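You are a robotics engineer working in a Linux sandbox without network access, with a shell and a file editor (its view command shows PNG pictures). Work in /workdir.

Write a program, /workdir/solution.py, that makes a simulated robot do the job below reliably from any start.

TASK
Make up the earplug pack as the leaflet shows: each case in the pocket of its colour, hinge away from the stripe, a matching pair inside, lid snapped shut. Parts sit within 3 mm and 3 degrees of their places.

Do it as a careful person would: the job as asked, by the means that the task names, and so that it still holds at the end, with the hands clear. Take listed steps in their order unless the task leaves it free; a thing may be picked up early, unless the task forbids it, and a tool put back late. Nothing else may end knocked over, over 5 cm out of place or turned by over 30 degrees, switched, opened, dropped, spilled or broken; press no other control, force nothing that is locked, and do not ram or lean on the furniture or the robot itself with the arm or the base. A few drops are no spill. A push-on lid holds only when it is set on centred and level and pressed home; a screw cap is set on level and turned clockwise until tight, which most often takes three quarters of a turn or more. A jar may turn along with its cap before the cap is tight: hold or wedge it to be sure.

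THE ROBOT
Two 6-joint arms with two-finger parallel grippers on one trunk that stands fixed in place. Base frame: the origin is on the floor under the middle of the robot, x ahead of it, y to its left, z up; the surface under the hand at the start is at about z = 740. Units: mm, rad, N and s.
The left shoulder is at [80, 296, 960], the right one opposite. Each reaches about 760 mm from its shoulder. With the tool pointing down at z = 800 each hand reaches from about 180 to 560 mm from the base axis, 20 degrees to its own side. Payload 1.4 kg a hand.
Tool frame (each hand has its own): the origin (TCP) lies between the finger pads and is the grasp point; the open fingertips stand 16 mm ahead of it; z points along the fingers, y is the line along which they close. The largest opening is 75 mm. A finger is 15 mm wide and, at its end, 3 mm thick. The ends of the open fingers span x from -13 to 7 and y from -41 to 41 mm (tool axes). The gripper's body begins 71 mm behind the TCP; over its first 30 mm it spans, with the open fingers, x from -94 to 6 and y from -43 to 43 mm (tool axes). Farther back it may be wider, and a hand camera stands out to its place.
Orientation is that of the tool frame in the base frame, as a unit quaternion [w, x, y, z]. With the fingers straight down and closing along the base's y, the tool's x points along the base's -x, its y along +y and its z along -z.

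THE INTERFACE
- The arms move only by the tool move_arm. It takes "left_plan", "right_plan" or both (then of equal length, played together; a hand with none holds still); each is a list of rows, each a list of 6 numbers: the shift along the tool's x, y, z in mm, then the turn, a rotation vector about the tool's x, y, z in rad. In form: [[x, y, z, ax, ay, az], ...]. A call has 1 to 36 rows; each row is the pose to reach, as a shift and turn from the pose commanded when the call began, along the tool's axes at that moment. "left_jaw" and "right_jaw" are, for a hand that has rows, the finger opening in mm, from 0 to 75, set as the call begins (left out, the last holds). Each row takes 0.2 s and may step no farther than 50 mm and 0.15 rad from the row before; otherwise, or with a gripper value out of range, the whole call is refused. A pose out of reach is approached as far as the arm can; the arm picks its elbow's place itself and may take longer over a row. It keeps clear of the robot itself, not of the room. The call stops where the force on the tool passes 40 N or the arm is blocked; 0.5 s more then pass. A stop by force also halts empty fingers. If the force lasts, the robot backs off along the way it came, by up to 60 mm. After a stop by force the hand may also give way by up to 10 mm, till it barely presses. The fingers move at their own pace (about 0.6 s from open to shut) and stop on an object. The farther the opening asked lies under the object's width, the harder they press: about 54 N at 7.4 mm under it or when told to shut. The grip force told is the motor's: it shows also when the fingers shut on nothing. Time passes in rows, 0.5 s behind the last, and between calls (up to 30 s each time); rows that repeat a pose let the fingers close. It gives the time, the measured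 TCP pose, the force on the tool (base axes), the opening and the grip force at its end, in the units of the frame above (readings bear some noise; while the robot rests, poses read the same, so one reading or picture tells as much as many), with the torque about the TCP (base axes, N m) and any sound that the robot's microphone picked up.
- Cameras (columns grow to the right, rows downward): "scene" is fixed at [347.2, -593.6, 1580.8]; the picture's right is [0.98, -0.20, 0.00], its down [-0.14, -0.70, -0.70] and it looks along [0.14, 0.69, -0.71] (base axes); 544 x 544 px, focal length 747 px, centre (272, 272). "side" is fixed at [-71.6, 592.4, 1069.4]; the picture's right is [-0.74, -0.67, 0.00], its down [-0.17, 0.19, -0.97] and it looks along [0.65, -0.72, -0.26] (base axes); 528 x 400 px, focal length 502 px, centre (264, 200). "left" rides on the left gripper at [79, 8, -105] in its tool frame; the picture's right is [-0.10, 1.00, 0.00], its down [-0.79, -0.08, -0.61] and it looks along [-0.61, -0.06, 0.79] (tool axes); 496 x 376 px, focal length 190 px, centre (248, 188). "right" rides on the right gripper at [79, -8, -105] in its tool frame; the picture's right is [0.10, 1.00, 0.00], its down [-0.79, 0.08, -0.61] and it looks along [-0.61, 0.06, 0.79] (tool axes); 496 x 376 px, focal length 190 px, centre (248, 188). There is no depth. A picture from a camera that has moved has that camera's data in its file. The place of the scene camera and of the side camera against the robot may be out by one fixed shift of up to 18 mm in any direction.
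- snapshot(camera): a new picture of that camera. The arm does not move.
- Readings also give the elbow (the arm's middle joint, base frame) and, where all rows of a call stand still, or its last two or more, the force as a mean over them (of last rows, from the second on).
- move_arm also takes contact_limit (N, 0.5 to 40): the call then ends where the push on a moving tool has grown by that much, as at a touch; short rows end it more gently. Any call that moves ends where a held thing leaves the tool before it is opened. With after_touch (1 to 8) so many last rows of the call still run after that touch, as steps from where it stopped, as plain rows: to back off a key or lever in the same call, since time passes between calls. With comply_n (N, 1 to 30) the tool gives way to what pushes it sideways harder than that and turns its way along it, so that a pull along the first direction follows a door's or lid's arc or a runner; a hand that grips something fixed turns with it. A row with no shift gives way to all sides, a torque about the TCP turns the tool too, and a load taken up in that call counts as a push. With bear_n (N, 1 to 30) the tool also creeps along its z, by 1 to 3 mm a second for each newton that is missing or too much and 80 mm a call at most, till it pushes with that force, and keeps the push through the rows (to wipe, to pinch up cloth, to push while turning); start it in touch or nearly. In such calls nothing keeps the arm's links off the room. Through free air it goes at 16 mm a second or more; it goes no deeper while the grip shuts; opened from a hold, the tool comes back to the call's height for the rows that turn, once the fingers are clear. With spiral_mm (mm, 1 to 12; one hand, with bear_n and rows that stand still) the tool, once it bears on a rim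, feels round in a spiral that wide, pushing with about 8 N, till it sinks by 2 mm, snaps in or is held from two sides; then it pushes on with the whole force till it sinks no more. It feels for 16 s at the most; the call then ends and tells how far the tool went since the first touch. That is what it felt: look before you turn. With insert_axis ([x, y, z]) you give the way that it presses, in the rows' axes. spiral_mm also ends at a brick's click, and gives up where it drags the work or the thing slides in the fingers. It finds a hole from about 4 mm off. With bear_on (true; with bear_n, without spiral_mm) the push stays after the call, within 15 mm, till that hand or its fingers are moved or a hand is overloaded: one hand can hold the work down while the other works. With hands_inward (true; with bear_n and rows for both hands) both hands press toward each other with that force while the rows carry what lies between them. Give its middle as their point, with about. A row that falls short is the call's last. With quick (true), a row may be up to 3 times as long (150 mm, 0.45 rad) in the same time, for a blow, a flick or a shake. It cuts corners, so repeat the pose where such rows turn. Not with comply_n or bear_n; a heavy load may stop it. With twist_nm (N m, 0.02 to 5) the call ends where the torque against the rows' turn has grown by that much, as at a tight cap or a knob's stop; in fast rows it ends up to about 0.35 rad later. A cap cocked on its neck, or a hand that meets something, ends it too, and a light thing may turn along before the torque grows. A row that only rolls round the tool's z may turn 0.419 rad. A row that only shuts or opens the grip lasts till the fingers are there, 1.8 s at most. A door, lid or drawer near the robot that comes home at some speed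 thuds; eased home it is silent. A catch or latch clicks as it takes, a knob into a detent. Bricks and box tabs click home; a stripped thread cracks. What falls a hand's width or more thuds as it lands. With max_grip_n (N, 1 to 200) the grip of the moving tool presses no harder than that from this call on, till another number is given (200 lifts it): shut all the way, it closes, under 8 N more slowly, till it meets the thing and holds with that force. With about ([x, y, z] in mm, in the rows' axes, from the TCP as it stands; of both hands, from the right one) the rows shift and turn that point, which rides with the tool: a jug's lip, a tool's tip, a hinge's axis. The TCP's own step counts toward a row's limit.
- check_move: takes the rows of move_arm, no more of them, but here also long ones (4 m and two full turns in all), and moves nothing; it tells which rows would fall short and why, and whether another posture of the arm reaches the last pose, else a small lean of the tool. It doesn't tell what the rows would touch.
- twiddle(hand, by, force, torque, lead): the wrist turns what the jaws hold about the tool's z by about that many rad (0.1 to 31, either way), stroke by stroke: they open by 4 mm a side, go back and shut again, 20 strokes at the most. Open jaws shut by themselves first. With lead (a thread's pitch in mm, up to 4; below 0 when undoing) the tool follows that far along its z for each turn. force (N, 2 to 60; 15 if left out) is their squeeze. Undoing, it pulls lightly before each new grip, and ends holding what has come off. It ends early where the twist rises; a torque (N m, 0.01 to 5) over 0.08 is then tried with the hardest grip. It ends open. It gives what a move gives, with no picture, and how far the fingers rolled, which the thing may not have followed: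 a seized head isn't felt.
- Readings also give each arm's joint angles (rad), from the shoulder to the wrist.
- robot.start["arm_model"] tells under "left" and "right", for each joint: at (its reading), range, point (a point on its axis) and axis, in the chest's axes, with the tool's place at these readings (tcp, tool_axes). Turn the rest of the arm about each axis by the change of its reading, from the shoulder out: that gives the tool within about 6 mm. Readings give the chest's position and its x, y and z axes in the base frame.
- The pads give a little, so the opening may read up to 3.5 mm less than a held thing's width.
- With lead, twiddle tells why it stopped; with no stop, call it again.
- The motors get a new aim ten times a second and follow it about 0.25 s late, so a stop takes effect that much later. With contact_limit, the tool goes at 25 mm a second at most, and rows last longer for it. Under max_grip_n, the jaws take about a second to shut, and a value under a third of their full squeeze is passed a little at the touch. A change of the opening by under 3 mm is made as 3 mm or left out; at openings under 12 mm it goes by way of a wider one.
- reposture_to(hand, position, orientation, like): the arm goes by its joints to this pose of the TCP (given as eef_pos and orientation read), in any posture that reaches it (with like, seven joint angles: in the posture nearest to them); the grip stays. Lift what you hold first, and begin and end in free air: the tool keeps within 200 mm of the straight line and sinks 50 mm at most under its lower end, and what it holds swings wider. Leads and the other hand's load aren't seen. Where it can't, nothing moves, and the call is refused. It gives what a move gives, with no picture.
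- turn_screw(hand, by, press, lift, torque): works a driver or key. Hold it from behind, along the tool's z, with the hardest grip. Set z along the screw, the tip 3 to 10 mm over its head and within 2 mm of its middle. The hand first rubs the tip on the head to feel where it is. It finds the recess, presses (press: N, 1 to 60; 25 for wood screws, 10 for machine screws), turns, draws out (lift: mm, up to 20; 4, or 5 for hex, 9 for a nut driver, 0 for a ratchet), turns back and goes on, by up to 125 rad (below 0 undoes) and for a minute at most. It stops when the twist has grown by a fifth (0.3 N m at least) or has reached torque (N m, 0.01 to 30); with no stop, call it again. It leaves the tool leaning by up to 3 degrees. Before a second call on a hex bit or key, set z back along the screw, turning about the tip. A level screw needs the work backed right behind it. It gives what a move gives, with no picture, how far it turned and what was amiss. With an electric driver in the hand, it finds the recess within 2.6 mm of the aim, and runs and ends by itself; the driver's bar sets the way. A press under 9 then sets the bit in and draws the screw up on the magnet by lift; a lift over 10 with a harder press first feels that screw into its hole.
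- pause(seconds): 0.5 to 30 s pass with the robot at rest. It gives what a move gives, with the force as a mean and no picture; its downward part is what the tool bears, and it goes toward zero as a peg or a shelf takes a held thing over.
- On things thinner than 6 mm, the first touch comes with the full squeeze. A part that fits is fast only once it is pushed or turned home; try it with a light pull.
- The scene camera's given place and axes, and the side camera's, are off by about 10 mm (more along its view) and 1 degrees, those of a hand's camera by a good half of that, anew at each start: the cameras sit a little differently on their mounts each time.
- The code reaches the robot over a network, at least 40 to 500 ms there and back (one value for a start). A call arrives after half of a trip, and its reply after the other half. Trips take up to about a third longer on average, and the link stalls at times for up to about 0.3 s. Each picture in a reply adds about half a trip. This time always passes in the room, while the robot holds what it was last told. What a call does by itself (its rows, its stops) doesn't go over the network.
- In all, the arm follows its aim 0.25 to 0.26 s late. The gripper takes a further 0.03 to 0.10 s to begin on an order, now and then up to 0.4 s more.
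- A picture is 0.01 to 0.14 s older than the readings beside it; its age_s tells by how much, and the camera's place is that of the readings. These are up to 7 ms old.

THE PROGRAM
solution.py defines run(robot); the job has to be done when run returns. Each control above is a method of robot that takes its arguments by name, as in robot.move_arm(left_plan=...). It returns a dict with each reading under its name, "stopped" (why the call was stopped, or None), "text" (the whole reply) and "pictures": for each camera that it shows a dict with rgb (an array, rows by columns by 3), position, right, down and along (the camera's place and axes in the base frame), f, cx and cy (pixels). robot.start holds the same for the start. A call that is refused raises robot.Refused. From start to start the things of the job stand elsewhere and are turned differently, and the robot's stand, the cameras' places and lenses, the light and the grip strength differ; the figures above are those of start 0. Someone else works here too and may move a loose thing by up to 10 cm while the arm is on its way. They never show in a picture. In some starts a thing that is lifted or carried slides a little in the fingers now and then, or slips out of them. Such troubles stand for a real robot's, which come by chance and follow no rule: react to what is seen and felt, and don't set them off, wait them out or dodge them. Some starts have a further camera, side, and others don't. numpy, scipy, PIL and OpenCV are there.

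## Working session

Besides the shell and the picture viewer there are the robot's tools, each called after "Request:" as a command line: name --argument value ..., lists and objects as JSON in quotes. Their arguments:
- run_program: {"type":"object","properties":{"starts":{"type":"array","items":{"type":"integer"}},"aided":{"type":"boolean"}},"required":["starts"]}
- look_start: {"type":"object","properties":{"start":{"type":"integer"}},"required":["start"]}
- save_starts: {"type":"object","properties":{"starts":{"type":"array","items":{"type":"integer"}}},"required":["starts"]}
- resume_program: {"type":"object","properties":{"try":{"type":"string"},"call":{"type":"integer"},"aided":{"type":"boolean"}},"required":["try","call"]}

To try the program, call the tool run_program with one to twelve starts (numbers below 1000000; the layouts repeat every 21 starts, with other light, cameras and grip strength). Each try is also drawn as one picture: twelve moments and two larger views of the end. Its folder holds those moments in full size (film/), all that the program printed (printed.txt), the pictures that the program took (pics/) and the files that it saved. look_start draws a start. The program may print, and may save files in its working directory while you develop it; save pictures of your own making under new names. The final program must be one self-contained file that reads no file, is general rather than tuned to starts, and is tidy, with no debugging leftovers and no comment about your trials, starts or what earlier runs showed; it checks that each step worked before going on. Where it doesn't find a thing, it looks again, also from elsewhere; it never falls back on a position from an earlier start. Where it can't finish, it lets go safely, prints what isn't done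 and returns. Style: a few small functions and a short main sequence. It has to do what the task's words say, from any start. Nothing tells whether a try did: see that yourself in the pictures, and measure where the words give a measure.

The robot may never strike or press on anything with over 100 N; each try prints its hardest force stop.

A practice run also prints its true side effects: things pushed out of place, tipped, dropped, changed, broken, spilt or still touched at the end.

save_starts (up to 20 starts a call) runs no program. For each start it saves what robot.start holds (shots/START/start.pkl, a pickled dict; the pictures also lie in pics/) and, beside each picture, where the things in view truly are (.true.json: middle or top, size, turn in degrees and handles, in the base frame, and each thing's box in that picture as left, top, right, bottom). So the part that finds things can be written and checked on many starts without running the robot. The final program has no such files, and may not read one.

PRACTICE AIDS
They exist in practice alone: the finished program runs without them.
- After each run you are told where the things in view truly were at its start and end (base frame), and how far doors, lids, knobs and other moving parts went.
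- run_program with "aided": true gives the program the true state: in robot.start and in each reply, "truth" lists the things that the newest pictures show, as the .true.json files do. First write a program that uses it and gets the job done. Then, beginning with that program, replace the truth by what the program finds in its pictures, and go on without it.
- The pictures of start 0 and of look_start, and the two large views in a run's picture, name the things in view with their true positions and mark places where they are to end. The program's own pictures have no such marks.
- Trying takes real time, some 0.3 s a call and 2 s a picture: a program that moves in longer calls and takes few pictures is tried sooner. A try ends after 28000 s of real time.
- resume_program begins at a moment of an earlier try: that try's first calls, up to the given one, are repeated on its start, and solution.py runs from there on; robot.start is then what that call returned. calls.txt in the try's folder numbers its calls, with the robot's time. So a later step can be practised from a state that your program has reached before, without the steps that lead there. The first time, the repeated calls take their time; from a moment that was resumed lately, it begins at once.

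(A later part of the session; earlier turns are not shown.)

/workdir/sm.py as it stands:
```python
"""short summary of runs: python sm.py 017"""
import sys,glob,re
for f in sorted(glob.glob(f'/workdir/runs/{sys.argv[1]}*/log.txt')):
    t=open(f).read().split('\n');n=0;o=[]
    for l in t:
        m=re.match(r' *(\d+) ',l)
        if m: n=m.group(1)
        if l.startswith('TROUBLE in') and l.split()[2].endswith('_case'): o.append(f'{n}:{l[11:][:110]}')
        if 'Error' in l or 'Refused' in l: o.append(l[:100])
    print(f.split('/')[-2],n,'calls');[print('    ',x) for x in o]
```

Request:
run_program --starts '[0,4,7,8]' --aided true

```text
start 0: the program ran to its end; ended at 865 s after 500 calls; force stops 0; side effects: none; picture: runs/017_start0/film.png
truly, at the start (base frame, mm): tinted case middle [535.0, 245.0, 756.0], turned -90.0 degrees; silicone plug middle [438.0, -28.0, 766.0], turned -90.0 degrees; silicone plug middle [438.0, 236.0, 766.0], turned -90.0 degrees; tinted case middle [535.0, -155.0, 756.0], turned -90.0 degrees; silicone plug middle [438.0, 140.0, 766.0], turned -90.0 degrees; silicone plug middle [438.0, -124.0, 766.0], turned -90.0 degrees; tinted case middle [535.0, 315.0, 756.0], turned -90.0 degrees; silicone plug middle [438.0, 188.0, 766.0], turned -90.0 degrees; silicone plug middle [438.0, 20.0, 766.0], turned -90.0 degrees; tinted case middle [535.0, -85.0, 756.0], turned -90.0 degrees; silicone plug middle [438.0, -76.0, 766.0], turned -90.0 degrees; silicone plug middle [438.0, 284.0, 766.0], turned -90.0 degrees; red case lid middle [571.0, 245.0, 767.0], turned to 146.3 degrees (shut 0.0, open 170.0); green case lid middle [571.0, 315.0, 767.0], turned to 146.3 degrees (shut 0.0, open 170.0);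 earplug board middle [510.0, 80.0, 751.0], turned -90.0 degrees; yellow pyjama top middle [480.0, -566.0, 768.0], its own corners (two of the hem, then the upper outer ends) [[417.0, -548.0, 742.0], [446.0, -635.0, 742.0], [476.0, -662.0, 741.0], [436.0, -483.0, 741.0]], the middle of its top edge [580.0, -586.0, 742.0], 20% lying open
truly, at the end (base frame, mm): tinted case middle [595.0, 128.0, 765.0], turned -30.0 degrees; silicone plug middle [454.0, 181.0, 757.0], turned -176.0 degrees; silicone plug middle [548.0, 179.0, 767.0], turned -50.0 degrees; tinted case middle [532.0, 126.0, 770.0], turned -121.0 degrees; silicone plug middle [438.0, 141.0, 766.0], turned -90.0 degrees; silicone plug middle [438.0, -123.0, 766.0], turned -90.0 degrees; tinted case middle [538.0, 65.0, 765.0], turned -94.0 degrees; silicone plug middle [459.0, 72.0, 757.0], turned -90.0 degrees; silicone plug middle [438.0, 21.0, 766.0], turned -90.0 degrees; tinted case middle [539.0, 9.0, 763.0], turned -89.0 degrees; silicone plug middle [458.0, 92.0, 757.0], turned -89.0 degrees; silicone plug middle [541.0, 1.0, 765.0], turned 165.0 degrees; yellow pyjama top middle [480.0, -566.0, 768.0], its own corners (two of the hem, then the upper outer ends) [[417.0, -548.0, 742.0], [446.0, -635.0, 742.0], [476.0, -662.0, 741.0], [436.0, -483.0, 741.0]], the middle of its top edge [580.0, -586.0, 742.0], 20% lying open; pack tray middle [533.0, 92.0, 760.0], turned -90.0 degrees; earplug board middle [510.0, 81.0, 751.0], turned -90.0 degrees; yellow case lid middle [564.0, 106.0, 768.0], turned to 153.4 degrees (shut 0.0, open 170.0)
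truly, parts that move: red case lid turns from 0 (shut) to 170 (open) degrees: 146.3 at the start, 141.3 to 148.4 on the way, 141.3 at the end; green case lid turns from 0 (shut) to 170 (open) degrees: 146.3 at the start, 146.3 to 153.1 on the way, 153.1 at the end; yellow case lid turns from 0 (shut) to 170 (open) degrees: 146.3 at the start, 146.3 to 153.4 on the way, 153.4 at the end; blue case lid turns from 0 (shut) to 170 (open) degrees: 146.3 at the start, 144.9 to 148.4 on the way, 148.4 at the end
Not done: the yellow plug isn't where it was.
Not done: the green plug isn't where it was.
Not done: the blue plug isn't where it was.
Not done: the red case isn't shut.
Not done: the left camera doesn't find the board.
Not done: the left camera doesn't find the board.

start 4: the program ran to its end; ended at 886 s after 575 calls; force stops 0; side effects: none; picture: runs/017_start4/film.png
truly, at the start (base frame, mm): tinted case middle [535.0, 95.0, 756.0], turned -90.0 degrees; silicone plug middle [438.0, -178.0, 766.0], turned -90.0 degrees; silicone plug middle [438.0, 86.0, 766.0], turned -90.0 degrees; tinted case middle [535.0, -305.0, 756.0], turned -90.0 degrees; silicone plug middle [438.0, -10.0, 766.0], turned -90.0 degrees; silicone plug middle [438.0, -274.0, 766.0], turned -90.0 degrees; tinted case middle [535.0, 165.0, 756.0], turned -90.0 degrees; silicone plug middle [438.0, 38.0, 766.0], turned -90.0 degrees; silicone plug middle [438.0, -130.0, 766.0], turned -90.0 degrees; tinted case middle [535.0, -235.0, 756.0], turned -90.0 degrees; silicone plug middle [438.0, -226.0, 766.0], turned -90.0 degrees; silicone plug middle [438.0, 134.0, 766.0], turned -90.0 degrees; earplug board middle [510.0, -70.0, 751.0], turned -90.0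 degrees; blue case lid middle [571.0, -235.0, 767.0], turned to 146.3 degrees (shut 0.0, open 170.0); pack tray middle [540.0, -70.0, 755.0], turned -90.0 degrees; yellow case lid middle [571.0, -305.0, 767.0], turned to 146.3 degrees (shut 0.0, open 170.0)
truly, at the end (base frame, mm): tinted case middle [525.0, 13.0, 765.0], turned -60.0 degrees; silicone plug middle [454.0, -70.0, 757.0], turned -90.0 degrees; silicone plug middle [533.0, 6.0, 765.0], turned 130.0 degrees; tinted case middle [544.0, -43.0, 760.0], turned -93.0 degrees; silicone plug middle [470.0, 99.0, 757.0], turned -87.0 degrees; silicone plug middle [438.0, -274.0, 766.0], turned -89.0 degrees; tinted case middle [543.0, -98.0, 760.0], turned -90.0 degrees; silicone plug middle [472.0, 19.0, 757.0], turned -90.0 degrees; silicone plug middle [438.0, -130.0, 766.0], turned -89.0 degrees; tinted case middle [543.0, -153.0, 760.0], turned -90.0 degrees; silicone plug middle [438.0, -226.0, 766.0], turned -90.0 degrees; silicone plug middle [438.0, 134.0, 766.0], turned -90.0 degrees; blue case lid middle [543.0, -153.0, 770.0], turned to -0.0 degrees (shut 0.0, open 170.0); green case lid middle [543.0, -98.0, 770.0], turned to -0.0 degrees (shut 0.0, open 170.0); earplug board middle [510.0, -70.0, 751.0], turned -90.0 degrees; pack tray middle [539.0, -71.0, 755.0], turned -90.0 degrees
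truly, parts that move: blue case lid turns from 0 (shut) to 170 (open) degrees: 146.3 at the start, -0 to 147.5 on the way, -0 at the end; yellow case lid turns from 0 (shut) to 170 (open) degrees: 146.3 at the start, 144.9 to 150.4 on the way, 150.4 at the end; green case lid turns from 0 (shut) to 170 (open) degrees: 146.3 at the start, -0 to 147.8 on the way, -0 at the end; red case lid turns from 0 (shut) to 170 (open) degrees: 146.3 at the start, 131.7 to 148.4 on the way, 145.1 at the end
Not done: the red plug doesn't go down into its place.
Not done: the yellow plug isn't where it was.
Not done: the green plug isn't where it was.
Not done: the blue plug has moved.
Not done: the yellow case isn't shut.

start 7: the program ran to its end; ended at 904 s after 508 calls; force stops 0; side effects: none; picture: runs/017_start7/film.png
truly, at the start (base frame, mm): tinted case middle [535.0, 195.0, 756.0], turned -90.0 degrees; silicone plug middle [438.0, -78.0, 766.0], turned -90.0 degrees; silicone plug middle [438.0, 186.0, 766.0], turned -90.0 degrees; tinted case middle [535.0, -205.0, 756.0], turned -90.0 degrees; silicone plug middle [438.0, 90.0, 766.0], turned -90.0 degrees; silicone plug middle [438.0, -174.0, 766.0], turned -90.0 degrees; tinted case middle [535.0, 265.0, 756.0], turned -90.0 degrees; silicone plug middle [438.0, 138.0, 766.0], turned -90.0 degrees; silicone plug middle [438.0, -30.0, 766.0], turned -90.0 degrees; tinted case middle [535.0, -135.0, 756.0], turned -90.0 degrees; silicone plug middle [438.0, -126.0, 766.0], turned -90.0 degrees; silicone plug middle [438.0, 234.0, 766.0], turned -90.0 degrees; red case lid middle [571.0, 195.0, 767.0], turned to 146.3 degrees (shut 0.0, open 170.0); green case lid middle [571.0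, 265.0, 767.0], turned to 146.3 degrees (shut 0.0, open 170.0); earplug board middle [510.0, 30.0, 751.0], turned -90.0 degrees; blue case lid middle [571.0, -135.0, 767.0], turned to 146.3 degrees (shut 0.0, open 170.0)
truly, at the end (base frame, mm): tinted case middle [543.0, 111.0, 760.0], turned -90.0 degrees; silicone plug middle [453.0, 29.0, 757.0], turned -91.0 degrees; silicone plug middle [545.0, 102.0, 763.0], turned 91.0 degrees; tinted case middle [544.0, 56.0, 760.0], turned -89.0 degrees; silicone plug middle [471.0, 199.0, 757.0], turned -90.0 degrees; silicone plug middle [438.0, -174.0, 766.0], turned -90.0 degrees; tinted case middle [544.0, 2.0, 760.0], turned -90.0 degrees; silicone plug middle [478.0, 6.0, 757.0], turned 52.0 degrees; silicone plug middle [438.0, -30.0, 766.0], turned -90.0 degrees; tinted case middle [544.0, -52.0, 760.0], turned -90.0 degrees; silicone plug middle [438.0, -126.0, 766.0], turned -90.0 degrees; silicone plug middle [438.0, 234.0, 766.0], turned -90.0 degrees; red case lid middle [543.0, 111.0, 770.0], turned to -0.0 degrees (shut 0.0, open 170.0); yellow pyjama top middle [479.0, -617.0, 769.0], its own corners (two of the hem, then the upper outer ends) [[417.0, -598.0, 742.0], [445.0, -686.0, 742.0], [476.0, -713.0, 741.0], [438.0, -533.0, 741.0]], the middle of its top edge [580.0, -637.0, 742.0], 21% lying open; folded pyjama top middle [647.0, -490.0, 782.0], turned 75.0 degrees; yellow case lid middle [544.0, 56.0, 770.0], turned to -0.0 degrees (shut 0.0, open 170.0)
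truly, parts that move: red case lid turns from 0 (shut) to 170 (open) degrees: 146.3 at the start, -0 to 148.5 on the way, -0 at the end; green case lid turns from 0 (shut) to 170 (open) degrees: 146.3 at the start, 144.8 to 148.8 on the way, 146.1 at the end; blue case lid turns from 0 (shut) to 170 (open) degrees: 146.3 at the start, -0 to 147.8 on the way, -0 at the end; yellow case lid turns from 0 (shut) to 170 (open) degrees: 146.3 at the start, -0 to 148.1 on the way, -0 at the end
Not done: the red plug doesn't go down into its place.
Not done: the yellow plug isn't where it was.
Not done: the green plug has moved.
Not done: the blue plug has moved.

start 8: the program ran to its end; ended at 1171 s after 673 calls; force stops 0; side effects: none; picture: runs/017_start8/film.png
truly, at the start (base frame, mm): tinted case middle [535.0, 195.0, 756.0], turned -90.0 degrees; silicone plug middle [438.0, -78.0, 766.0], turned -90.0 degrees; silicone plug middle [438.0, 186.0, 766.0], turned -90.0 degrees; tinted case middle [535.0, -205.0, 756.0], turned -90.0 degrees; silicone plug middle [438.0, 90.0, 766.0], turned -90.0 degrees; silicone plug middle [438.0, -174.0, 766.0], turned -90.0 degrees; tinted case middle [535.0, 265.0, 756.0], turned -90.0 degrees; silicone plug middle [438.0, 138.0, 766.0], turned -90.0 degrees; silicone plug middle [438.0, -30.0, 766.0], turned -90.0 degrees; tinted case middle [535.0, -135.0, 756.0], turned -90.0 degrees; silicone plug middle [438.0, -126.0, 766.0], turned -90.0 degrees; silicone plug middle [438.0, 234.0, 766.0], turned -90.0 degrees; red case lid middle [571.0, 195.0, 767.0], turned to 146.3 degrees (shut 0.0, open 170.0); green case lid middle [571.0, 265.0, 767.0], turned to 146.3 degrees (shut 0.0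, open 170.0); earplug board middle [510.0, 30.0, 751.0], turned -90.0 degrees; blue case lid middle [571.0, -135.0, 767.0], turned to 146.3 degrees (shut 0.0, open 170.0)
truly, at the end (base frame, mm): tinted case middle [540.0, 114.0, 762.0], turned -84.0 degrees; silicone plug middle [454.0, 33.0, 757.0], turned -91.0 degrees; silicone plug middle [540.0, 106.0, 765.0], turned 111.0 degrees; tinted case middle [544.0, 59.0, 760.0], turned -87.0 degrees; silicone plug middle [470.0, 201.0, 757.0], turned -92.0 degrees; silicone plug middle [438.0, -173.0, 766.0], turned -91.0 degrees; tinted case middle [544.0, 4.0, 760.0], turned -90.0 degrees; silicone plug middle [542.0, 12.0, 763.0], turned -91.0 degrees; silicone plug middle [544.0, -4.0, 763.0], turned -87.0 degrees; tinted case middle [543.0, -42.0, 763.0], turned -90.0 degrees; silicone plug middle [545.0, -52.0, 764.0], turned -89.0 degrees; silicone plug middle [543.0, -40.0, 765.0], turned -98.0 degrees; yellow pyjama top middle [479.0, -616.0, 769.0], its own corners (two of the hem, then the upper outer ends) [[417.0, -598.0, 742.0], [445.0, -686.0, 742.0], [476.0, -713.0, 741.0], [436.0, -533.0, 741.0]], the middle of its top edge [580.0, -639.0, 753.0], 21% lying open; red case lid middle [577.0, 118.0, 766.0], turned to 155.2 degrees (shut 0.0, open 170.0); yellow case lid middle [544.0, 59.0, 770.0], turned to -0.0 degrees (shut 0.0, open 170.0); folded pyjama top middle [669.0, -507.0, 782.0], turned 97.0 degrees
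truly, parts that move: red case lid turns from 0 (shut) to 170 (open) degrees: 146.3 at the start, 144.9 to 168.6 on the way, 155.2 at the end; green case lid turns from 0 (shut) to 170 (open) degrees: 146.3 at the start, -0 to 149 on the way, -0 at the end; blue case lid turns from 0 (shut) to 170 (open) degrees: 146.3 at the start, -0 to 148.4 on the way, -0 at the end; yellow case lid turns from 0 (shut) to 170 (open) degrees: 146.3 at the start, -0 to 148.7 on the way, -0 at the end
Not done: the red plug doesn't go down into its place.
Not done: the yellow plug isn't where it was.
Not done: the right hand doesn't get to its place.
Not done: the blue plug isn't to be seen.
Not done: the red case isn't shut.
```

```bash
cd /workdir && python sm.py 017
```

```text
017_start0 500 calls
     78:seat_case the yellow case doesn't go down into its place
     80:seat_case the yellow case has moved
     198:fill_case the red plug doesn't go down into its place
     226:fill_case the red plug doesn't go down into its place
     254:fill_case the red plug doesn't go down into its place
     277:fill_case the yellow plug has moved
     279:fill_case the yellow plug has moved
     281:fill_case the yellow plug has moved
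     283:fill_case the yellow plug has moved
     285:fill_case the yellow plug isn't where it was
     315:fill_case the green plug doesn't go down into its place
     319:fill_case the green plug isn't where it was
     326:fill_case the green plug isn't where it was
     333:fill_case the green plug isn't where it was
     340:fill_case the green plug isn't where it was
     393:fill_case the blue plug doesn't go down into its place
     396:fill_case the blue plug has moved
     400:fill_case the blue plug isn't where it was
     407:fill_case the blue plug isn't where it was
     414:fill_case the blue plug isn't where it was
     461:shut_case the red case isn't shut
     482:shut_case the red case isn't shut
     483:shut_case the left camera doesn't find the board
     487:shut_case the left camera doesn't find the board
     493:shut_case the left camera doesn't find the board
     498:shut_case the left camera doesn't find the board
017_start4 575 calls
     72:seat_case the yellow case doesn't go down into its place
     225:fill_case the red plug doesn't go down into its place
     256:fill_case the red plug doesn't go down into its place
     290:fill_case the red plug doesn't go down into its place
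     324:fill_case the red plug doesn't go down into its place
     352:fill_case the red plug doesn't go down into its place
     357:fill_case the yellow plug has moved
     360:fill_case the yellow plug has moved
     362:fill_case the yellow plug has moved
     400:fill_case the yellow plug doesn't go down into its place
     406:fill_case the yellow plug isn't where it was
     434:fill_case the green plug doesn't go down into its place
     438:fill_case the green plug isn't where it was
     445:fill_case the green plug isn't where it was
     452:fill_case the green plug isn't where it was
     459:fill_case the green plug isn't where it was
     462:fill_case the blue plug has moved
     466:fill_case the blue plug has moved
     470:fill_case the blue plug has moved
     475:fill_case the blue plug has moved
     478:fill_case the blue plug has moved
     527:shut_case the yellow case isn't shut
     550:shut_case the yellow case isn't shut
017_start7 508 calls
     169:fill_case the red plug doesn't go down into its place
     201:fill_case the red plug doesn't go down into its place
     239:fill_case the red plug doesn't go down into its place
     271:fill_case the red plug doesn't go down into its place
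     301:fill_case the red plug doesn't go down into its place
     329:fill_case the yellow plug doesn't go down into its place
     333:fill_case the yellow plug isn't where it was
     340:fill_case the yellow plug isn't where it was
     347:fill_case the yellow plug isn't where it was
     354:fill_case the yellow plug isn't where it was
     359:fill_case the green plug has moved
     362:fill_case the green plug has moved
     402:fill_case the green plug has moved
     408:fill_case the green plug has moved
     412:fill_case the green plug has moved
     417:fill_case the blue plug has moved
     420:fill_case the blue plug has moved
     424:fill_case the blue plug has moved
     427:fill_case the blue plug has moved
     431:fill_case the blue plug has moved
017_start8 673 calls
     92:seat_case the green case doesn't go down into its place
     177:fill_case the red plug has moved
     181:fill_case the red plug has moved
     212:fill_case the red plug doesn't go down into its place
     252:fill_case the red plug doesn't go down into its place
     280:fill_case the red plug doesn't go down into its place
     310:fill_case the yellow plug doesn't go down into its place
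     314:fill_case the yellow plug isn't where it was
     321:fill_case the yellow plug isn't where it was
     328:fill_case the yellow plug isn't where it was
     335:fill_case the yellow plug isn't where it was
     374:fill_case the green plug has moved
     378:fill_case the green plug has moved
     402:fill_case the right arm can't reach there
     414:fill_case the green plug has moved
     438:fill_case the right hand doesn't get to its place
     487:fill_case the right arm can't reach there
     506:fill_case the blue plug isn't to be seen
     526:fill_case the blue plug isn't to be seen
     546:fill_case the blue plug isn't to be seen
     566:fill_case the blue plug isn't to be seen
     618:shut_case the red case isn't shut
     639:shut_case the red case isn't shut
```

```bash
cd /workdir && wc -l p*.py hooks.py && cat build.sh && cat hooks.py
```

```text
   63 p1_geom.py
  108 p2_shapes.py
  198 p3_view.py
  179 p4_find.py
  223 p5_arm.py
  152 p6_hand.py
  194 p7_task.py
   80 hooks.py
 1197 total
#!/bin/sh
# ./build.sh [final] : concatenates the parts into solution.py
cd /workdir
cat p1_geom.py p2_shapes.py p3_view.py p4_find.py p5_arm.py p6_hand.py p7_task.py > solution.py
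[ "$1" = final ] || cat $1 hooks.py >> solution.py
python -m py_compile solution.py


# ---------------------------------------------------------------- development hooks
import pickle, time, traceback, os
np.set_printoptions(precision=1, suppress=True, linewidth=220)
_LOG, _F, _T = [], open("log.txt", "w"), {"n": 0, "truth": None, "calls": 0}
def note(*a): print(*a, file=_F, flush=True)
def _ps(T):
    return f"({T[0,3]:.1f},{T[1,3]:.1f},{T[2,3]:.1f}|r{np.degrees(np.arcsin(T[2,1])):.1f} p{np.degrees(np.arctan2(-T[2,0],abs(T[2,2]))):.1f} y{np.degrees(yaw_of(T)):.1f})"
def _d(e): return f"{e[:3]}{np.degrees(e[3:])}"
_play = Arm.play
def play(self, commands, opening=None, **o):
    q0, t0 = self.joints, self.tips
    try: _play(self, commands, opening, **o)
    finally:
        _T["calls"] += 1; r = self.reading
        _LOG.append(dict(side=self.side, q0=q0, q=self.joints, cmd=np.array(commands), tips=self.tips, n=_T["calls"], f=r[self.side + "_force"], m=r[self.side + "_wrist_torque"], w=self.opening, text=r["text"][-300:]))
        extra = {k: v for k, v in r.items() if not k.startswith(("left", "right", "chest")) and k not in ("text", "pictures", "clock", "truth", "arm_model") and v}
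        note(f" {_T['calls']:3d} {self.side[0]} {len(commands)}r {_ps(self.tips)} dq{((commands[-1]-q0)*1e3).round().astype(int)} miss{((commands[-1]-self.joints)*1e3).round().astype(int)} w{self.opening:.1f} F{np.array(r[self.side+'_force']).round().astype(int)}", extra or "")
Arm.play = play
def snapshot(self):
    r = self.robot.snapshot(camera=self.side); _T["truth"] = r.get("truth"); _T["calls"] += 1
    v = View(r["pictures"][self.side]); v.n = _T["calls"]; return v
Arm.snapshot = snapshot
_fc = fit_camera
def fit_camera(view, tray, root, doubt):
    out = _fc(view, tray, root, doubt); _T["cam"] = f"sh {out[1]:.2f} chi {np.linalg.norm(out[0][:6]):.1f} tray{tray[:2,3]}"; return out
_look = Arm.look
def look(self, *a, **k):
    before = self.tips
    try: v = _look(self, *a, **k)
    except Trouble: note("     look failed", _T.get("cam")); raise
    note(f" {_T['calls']:3d} look {_ps(self.tips)} jump{(self.tips-before)[:3,3]} {_T['cam']}")
    _LOG.append(dict(look=_T["calls"], side=self.side, camera=v.camera, mount=self.mount, w=self.opening, q=self.joints, tips=self.tips, truth=_T["truth"], clutter=[(t.kind, t.colour, t.pose, t.lid) for t in self.scene.known()], tray=self.scene.tray))
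    return v
Arm.look = look
_ft = fit_thing
def _true(t):
    T = [u for u in (_T["truth"] or {}) if isinstance(u, dict) and u["name"].endswith(t.kind)] if not isinstance(_T["truth"], dict) else []
    B = [u for u in (_T["truth"] or []) if u["name"] == "earplug board"]
    if B: _T["board"] = np.array(B[0]["centre"])
    if not T or "board" not in _T: return ""
    u = min(T, key=lambda u: np.linalg.norm(u["centre"] - _T["board"] - t.pose[:3, 3]))
    return f"TRUE {u['centre'] - _T['board'] - [0, 0, 5.2 * (t.kind == 'case')]} t{u['tilt']} y{u['yaw'] + 90:.0f}"
def fit_thing(views, thing, spread, search=0):
    t, share = _ft(views, thing, spread, search); view = views[-1]
    if not _T.get("quiet"):
        note(f"       {t} {_ps(t.pose)} d{(t.pose-thing.pose)[:3,3]} lid {np.degrees(t.lid):.0f} sh {share:.2f} ov {overlap(view, t):.2f}", _true(t))
        _LOG.append(dict(fit=getattr(view, "n", 0), camera=view.camera, thing=(t.kind, t.colour, t.pose, t.lid), was=thing.pose))
    return t, share
_st = spot_things
def spot_things(*a):
    _T["quiet"] = True; out = _st(*a); _T["quiet"] = False
    for t, m in out: note(f"       spot {t} {_ps(t.pose)} {m:.2f}")
    return out
def _trace(name):
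    f = globals().get(name)
    def g(*a, **k):
        note(name.upper(), *[getattr(x, "side", None) or (_ps(x) if isinstance(x, np.ndarray) and x.shape == (4, 4) else str(x)) for x in a if isinstance(x, (Arm, Thing, str, np.ndarray))])
        try: return f(*a, **k)
        except Trouble as e: note("TROUBLE in", name, e); raise
    if f: globals()[name] = g
for _n in "pick put search shut_lid is_seated seat_case fill_case shut_case".split(): _trace(_n)
def checkpoint(arms):
    state = [{k: v for k, v in vars(a).items() if k not in ("robot", "scene", "chain")} for a in arms]
    sc = arms[0].scene
    pickle.dump((state, [vars(a.chain) for a in arms], [vars(t) for t in sc.things], sc.pocket_ys, sc.tray), open(f"state{_T['calls']}.pkl", "wb"))
    note("CHECKPOINT", _T["calls"])
def restore(robot, path):
    state, chains, things, ys, tray = pickle.load(open(path, "rb"))
    scene = Scene(); scene.pocket_ys, scene.tray = ys, tray; arms = []
    for t, v in zip(scene.things, things): vars(t).update(v)
    for s, c in zip(state, chains):
        a = Arm.__new__(Arm); vars(a).update(s); a.robot, a.scene, a.chain = robot, scene, Chain.__new__(Chain); vars(a.chain).update(c); arms.append(a)
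    return arms
_run = run
def run(robot):
    try: _run(robot)
    except Exception: note(traceback.format_exc()); print(traceback.format_exc()[-600:])
    finally: pickle.dump(_LOG, open("log.pkl", "wb"))
```

```bash
cd /workdir && cat p1_geom.py p2_shapes.py
```

```text
"""Makes up the earplug pack: cases into their pockets, a pair of plugs into each, lids shut."""
from contextlib import suppress
from copy import copy
from dataclasses import dataclass, replace
from itertools import product

import cv2
import numpy as np
from scipy.spatial.transform import Rotation

cv2.setNumThreads(1)

# ---------------------------------------------------------------- poses (4 x 4 matrices, mm)


def turn(vector):
    return Rotation.from_rotvec(vector).as_matrix()


def turn_vector(matrix):
    return Rotation.from_matrix(matrix[:3, :3]).as_rotvec()


def pose(position=(0, 0, 0), axes=np.eye(3)):
    result = np.eye(4)
    result[:3, :3], result[:3, 3] = axes, position
    return result


def step_pose(step):
    """The pose that a shift and a rotation vector lead to."""
    return pose(step[:3], turn(step[3:6]))


def flat_pose(x, y, z, yaw=0.0):
    return pose((x, y, z), turn([0, 0, yaw]))


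def inverse(frame):
    return pose(-frame[:3, :3].T @ frame[:3, 3], frame[:3, :3].T)


def apply(frame, points):
    return np.asarray(points, float) @ frame[:3, :3].T + frame[:3, 3]


def shifted(frame, shift):
    return pose(frame[:3, 3] + shift, frame[:3, :3])


def at_height(frame, z):
    return shifted(frame, [0, 0, z - frame[2, 3]])


def yaw_of(frame):
    """The heading of a frame, judged by its y axis."""
    return np.arctan2(-frame[0, 1], frame[1, 1])


def hand_axes(lean, yaw=0.0, roll=0.0):
    """Fingers down and closing along y, leant outward, rolled about x and turned about z."""
    return turn([0, 0, yaw]) @ turn([roll, 0, 0]) @ turn([0, -lean, 0]) @ np.diag([-1.0, 1, -1])



# ---------------------------------------------------------------- shapes
# The board's frame has its origin in the middle of the board's top, with x towards the leaflet.
# A case has its origin under its middle and its hinge at +x; a plug has its tip at +x.

COLOURS = ("red", "yellow", "green", "blue")
BOARD_HEIGHT, TABLE = 751.0, -11.0
BOARD_HALF = np.array([109.3, 278.9])
TRAY_X, TRAY_HALF, TRAY_TOP = 30.0, np.array([33.25, 114.2]), 7.8
POCKET_X, POCKET_YS, POCKET_FLOOR = 35.0, (82.5, 27.5, -27.5, -82.5), 3.5
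STRIPE_X = 5.9
STANDS = np.array([(-72.0, side * (60.0 + 48 * k)) for side in (1, -1) for k in range(4)])
STAND_TOP, PLUG_ON_STAND, PLUG_RADIUS = 10.9, 14.5, 5.7
CASE_HALF, CASE_HEIGHT, CASE_FLOOR, LID_DEPTH = 17.5, 10.3, 2.4, 5.7
HINGE = np.array([17.9, 0, CASE_HEIGHT])
LID_OPEN = np.radians(146.8)


def oblong(half_x, half_y, z, pieces=(1, 1)):
    """The corners of a level rectangle, clockwise from above, with its sides cut into pieces."""
    ends = np.array([(-half_x, -half_y, z), (-half_x, half_y, z), (half_x, half_y, z), (half_x, -half_y, z)])
    return np.vstack([np.linspace(ends[k - 1], ends[k], pieces[(k + 1) % 2], endpoint=False) for k in range(4)])


def rounded_square(half, radius, z):
    angles = np.radians([90 * quarter + 30 * k for quarter in range(4) for k in range(4)])
    centres = (half - radius) * np.repeat([(1, 1), (-1, 1), (-1, -1), (1, -1)], 4, axis=0)
    return np.column_stack([centres + radius * np.column_stack([np.cos(angles), np.sin(angles)]), np.full(16, z)])


def fixture_shape():
    """The board, tray, stripes and plug stands: corners, edges, what lies inside those, stands."""
    loops = [(oblong(*BOARD_HALF, 0, (14, 6)) - [0.4, 0, 0], "wood"),
             (oblong(*TRAY_HALF, TRAY_TOP, (6, 2)) + [TRAY_X, 0, 0], "white")]
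    loops += [(oblong(4.97, 16.95, TRAY_TOP + 0.1) + [STRIPE_X, y, 0], "paint") for y in POCKET_YS]
    corners, edges, inside = [], [], []
    for loop, material in loops:
        numbers = len(corners) + np.arange(len(loop))
        edges += zip(numbers, np.roll(numbers, -1))
        inside += [material] * len(loop)
        corners += list(loop)
    stands = len(corners) + np.arange(8 * len(STANDS)).reshape(-1, 8)
    for x, y in STANDS:
        corners += list(np.vstack([oblong(6.8, 9.3, z) for z in (0, STAND_TOP)]) + [x - 2.6, y, 0])
    return np.array(corners), np.array(edges), np.array(inside), stands


FIXTURE, FIXTURE_EDGES, FIXTURE_INSIDE, STAND_PARTS = fixture_shape()
TRAY_PART = np.unique(FIXTURE_EDGES[FIXTURE_INSIDE != "wood"])

# The coloured core of a case (its rims are nearly clear), then the lines where its light floors end.
CASE_BODY = np.vstack([rounded_square(16.9, 6.4, 1.5), rounded_square(15.6, 4.6, 11.3),
                       [(-17.5, -11, 10.25), (-17.5, 11, 10.25), (16.2, 9, 2), (16.2, -9, 2)]])
CASE_LID = np.vstack([rounded_square(17.1, 6.6, CASE_HEIGHT), rounded_square(17.1, 7.2, CASE_HEIGHT + 4.8),
                      [(-15.85, 9, CASE_HEIGHT + 5.5), (-15.85, -9, CASE_HEIGHT + 5.5)]])
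CASE_LINES = np.array([(32, 33), (34, 35), (68, 69)])
PLUG = np.array([(x, radius * np.cos(angle), radius * np.sin(angle)) for angle in np.arange(16) * np.pi / 8
                 for x, radius in ((-12.1, 4.4), (-10.5, 5.9), (-3.5, 5.6), (2.1, 5.3), (9.2, 4.3), (10.9, 2.9))])

# A finger's outline in the tool's frame: down its outer edge, over the tip and up its far edge.
FINGER = np.array([(6, 15.8, -32), (6, 11.6, -22), (6, 7.4, -12), (6, 5.3, -1), (6, 4.0, 6), (6, 2.8, 13), (6, 1.95, 16),
                   (6, 0, 16), (-5.2, 0, 16), (-10.8, 0, 10), (-17.1, 0, 3), (-22.5, 0, -5), (-37.5, 0, -28)]) + [0, 0.4, 0]
FINGER_ROOT = np.array([(6, 0, -12), (6, 7.8, -12), (-27, 0, -12), (6, 27, -55), (6, 0, -55), (-60, 0, -55)])
PALM = np.array([(x, y, z) for x in (-94, 6) for y in (-65, 65) for z in (-50, -75)])
FINGERTIP = np.array([6.0, 0, 16])


def both_fingers(corners, opening):
    finger = corners + [0, opening / 2, 0]
    return finger * [1, -1, 1], finger[::-1]


@dataclass(eq=False)
class Thing:
    """A case or a plug, and its pose on the board."""
    kind: str
    colour: str
    pose: np.ndarray
    lid: float = LID_OPEN
    lost: bool = False

    def __str__(self):
        return f"{self.colour} {self.kind}"

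    def parts(self):
        return [np.arange(96)] if self.kind == "plug" else [np.arange(32), np.arange(36, 68)]

    def corners(self, lid_change=0.0):
        if self.kind == "plug":
            return PLUG
        return np.vstack([CASE_BODY, (CASE_LID - HINGE) @ turn([0, self.lid + lid_change, 0]).T + HINGE])


class Scene:
    """What is known of the board: its things, its pockets' colours, and how its tray has shifted."""

    def __init__(self):
        self.cases = {colour: Thing("case", colour, pose(), lost=True) for colour in COLOURS}
        self.plugs = {colour: [Thing("plug", colour, pose(), lost=True) for _ in range(2)] for colour in COLOURS}
        self.things = list(self.cases.values()) + sum(self.plugs.values(), [])
        self.pocket_ys, self.tray = {}, pose()

    def known(self, but=None):
        return [thing for thing in self.things if not thing.lost and thing is not but]

    def pocket(self, colour):
        return self.tray @ flat_pose(POCKET_X, self.pocket_ys[colour], POCKET_FLOOR)
```

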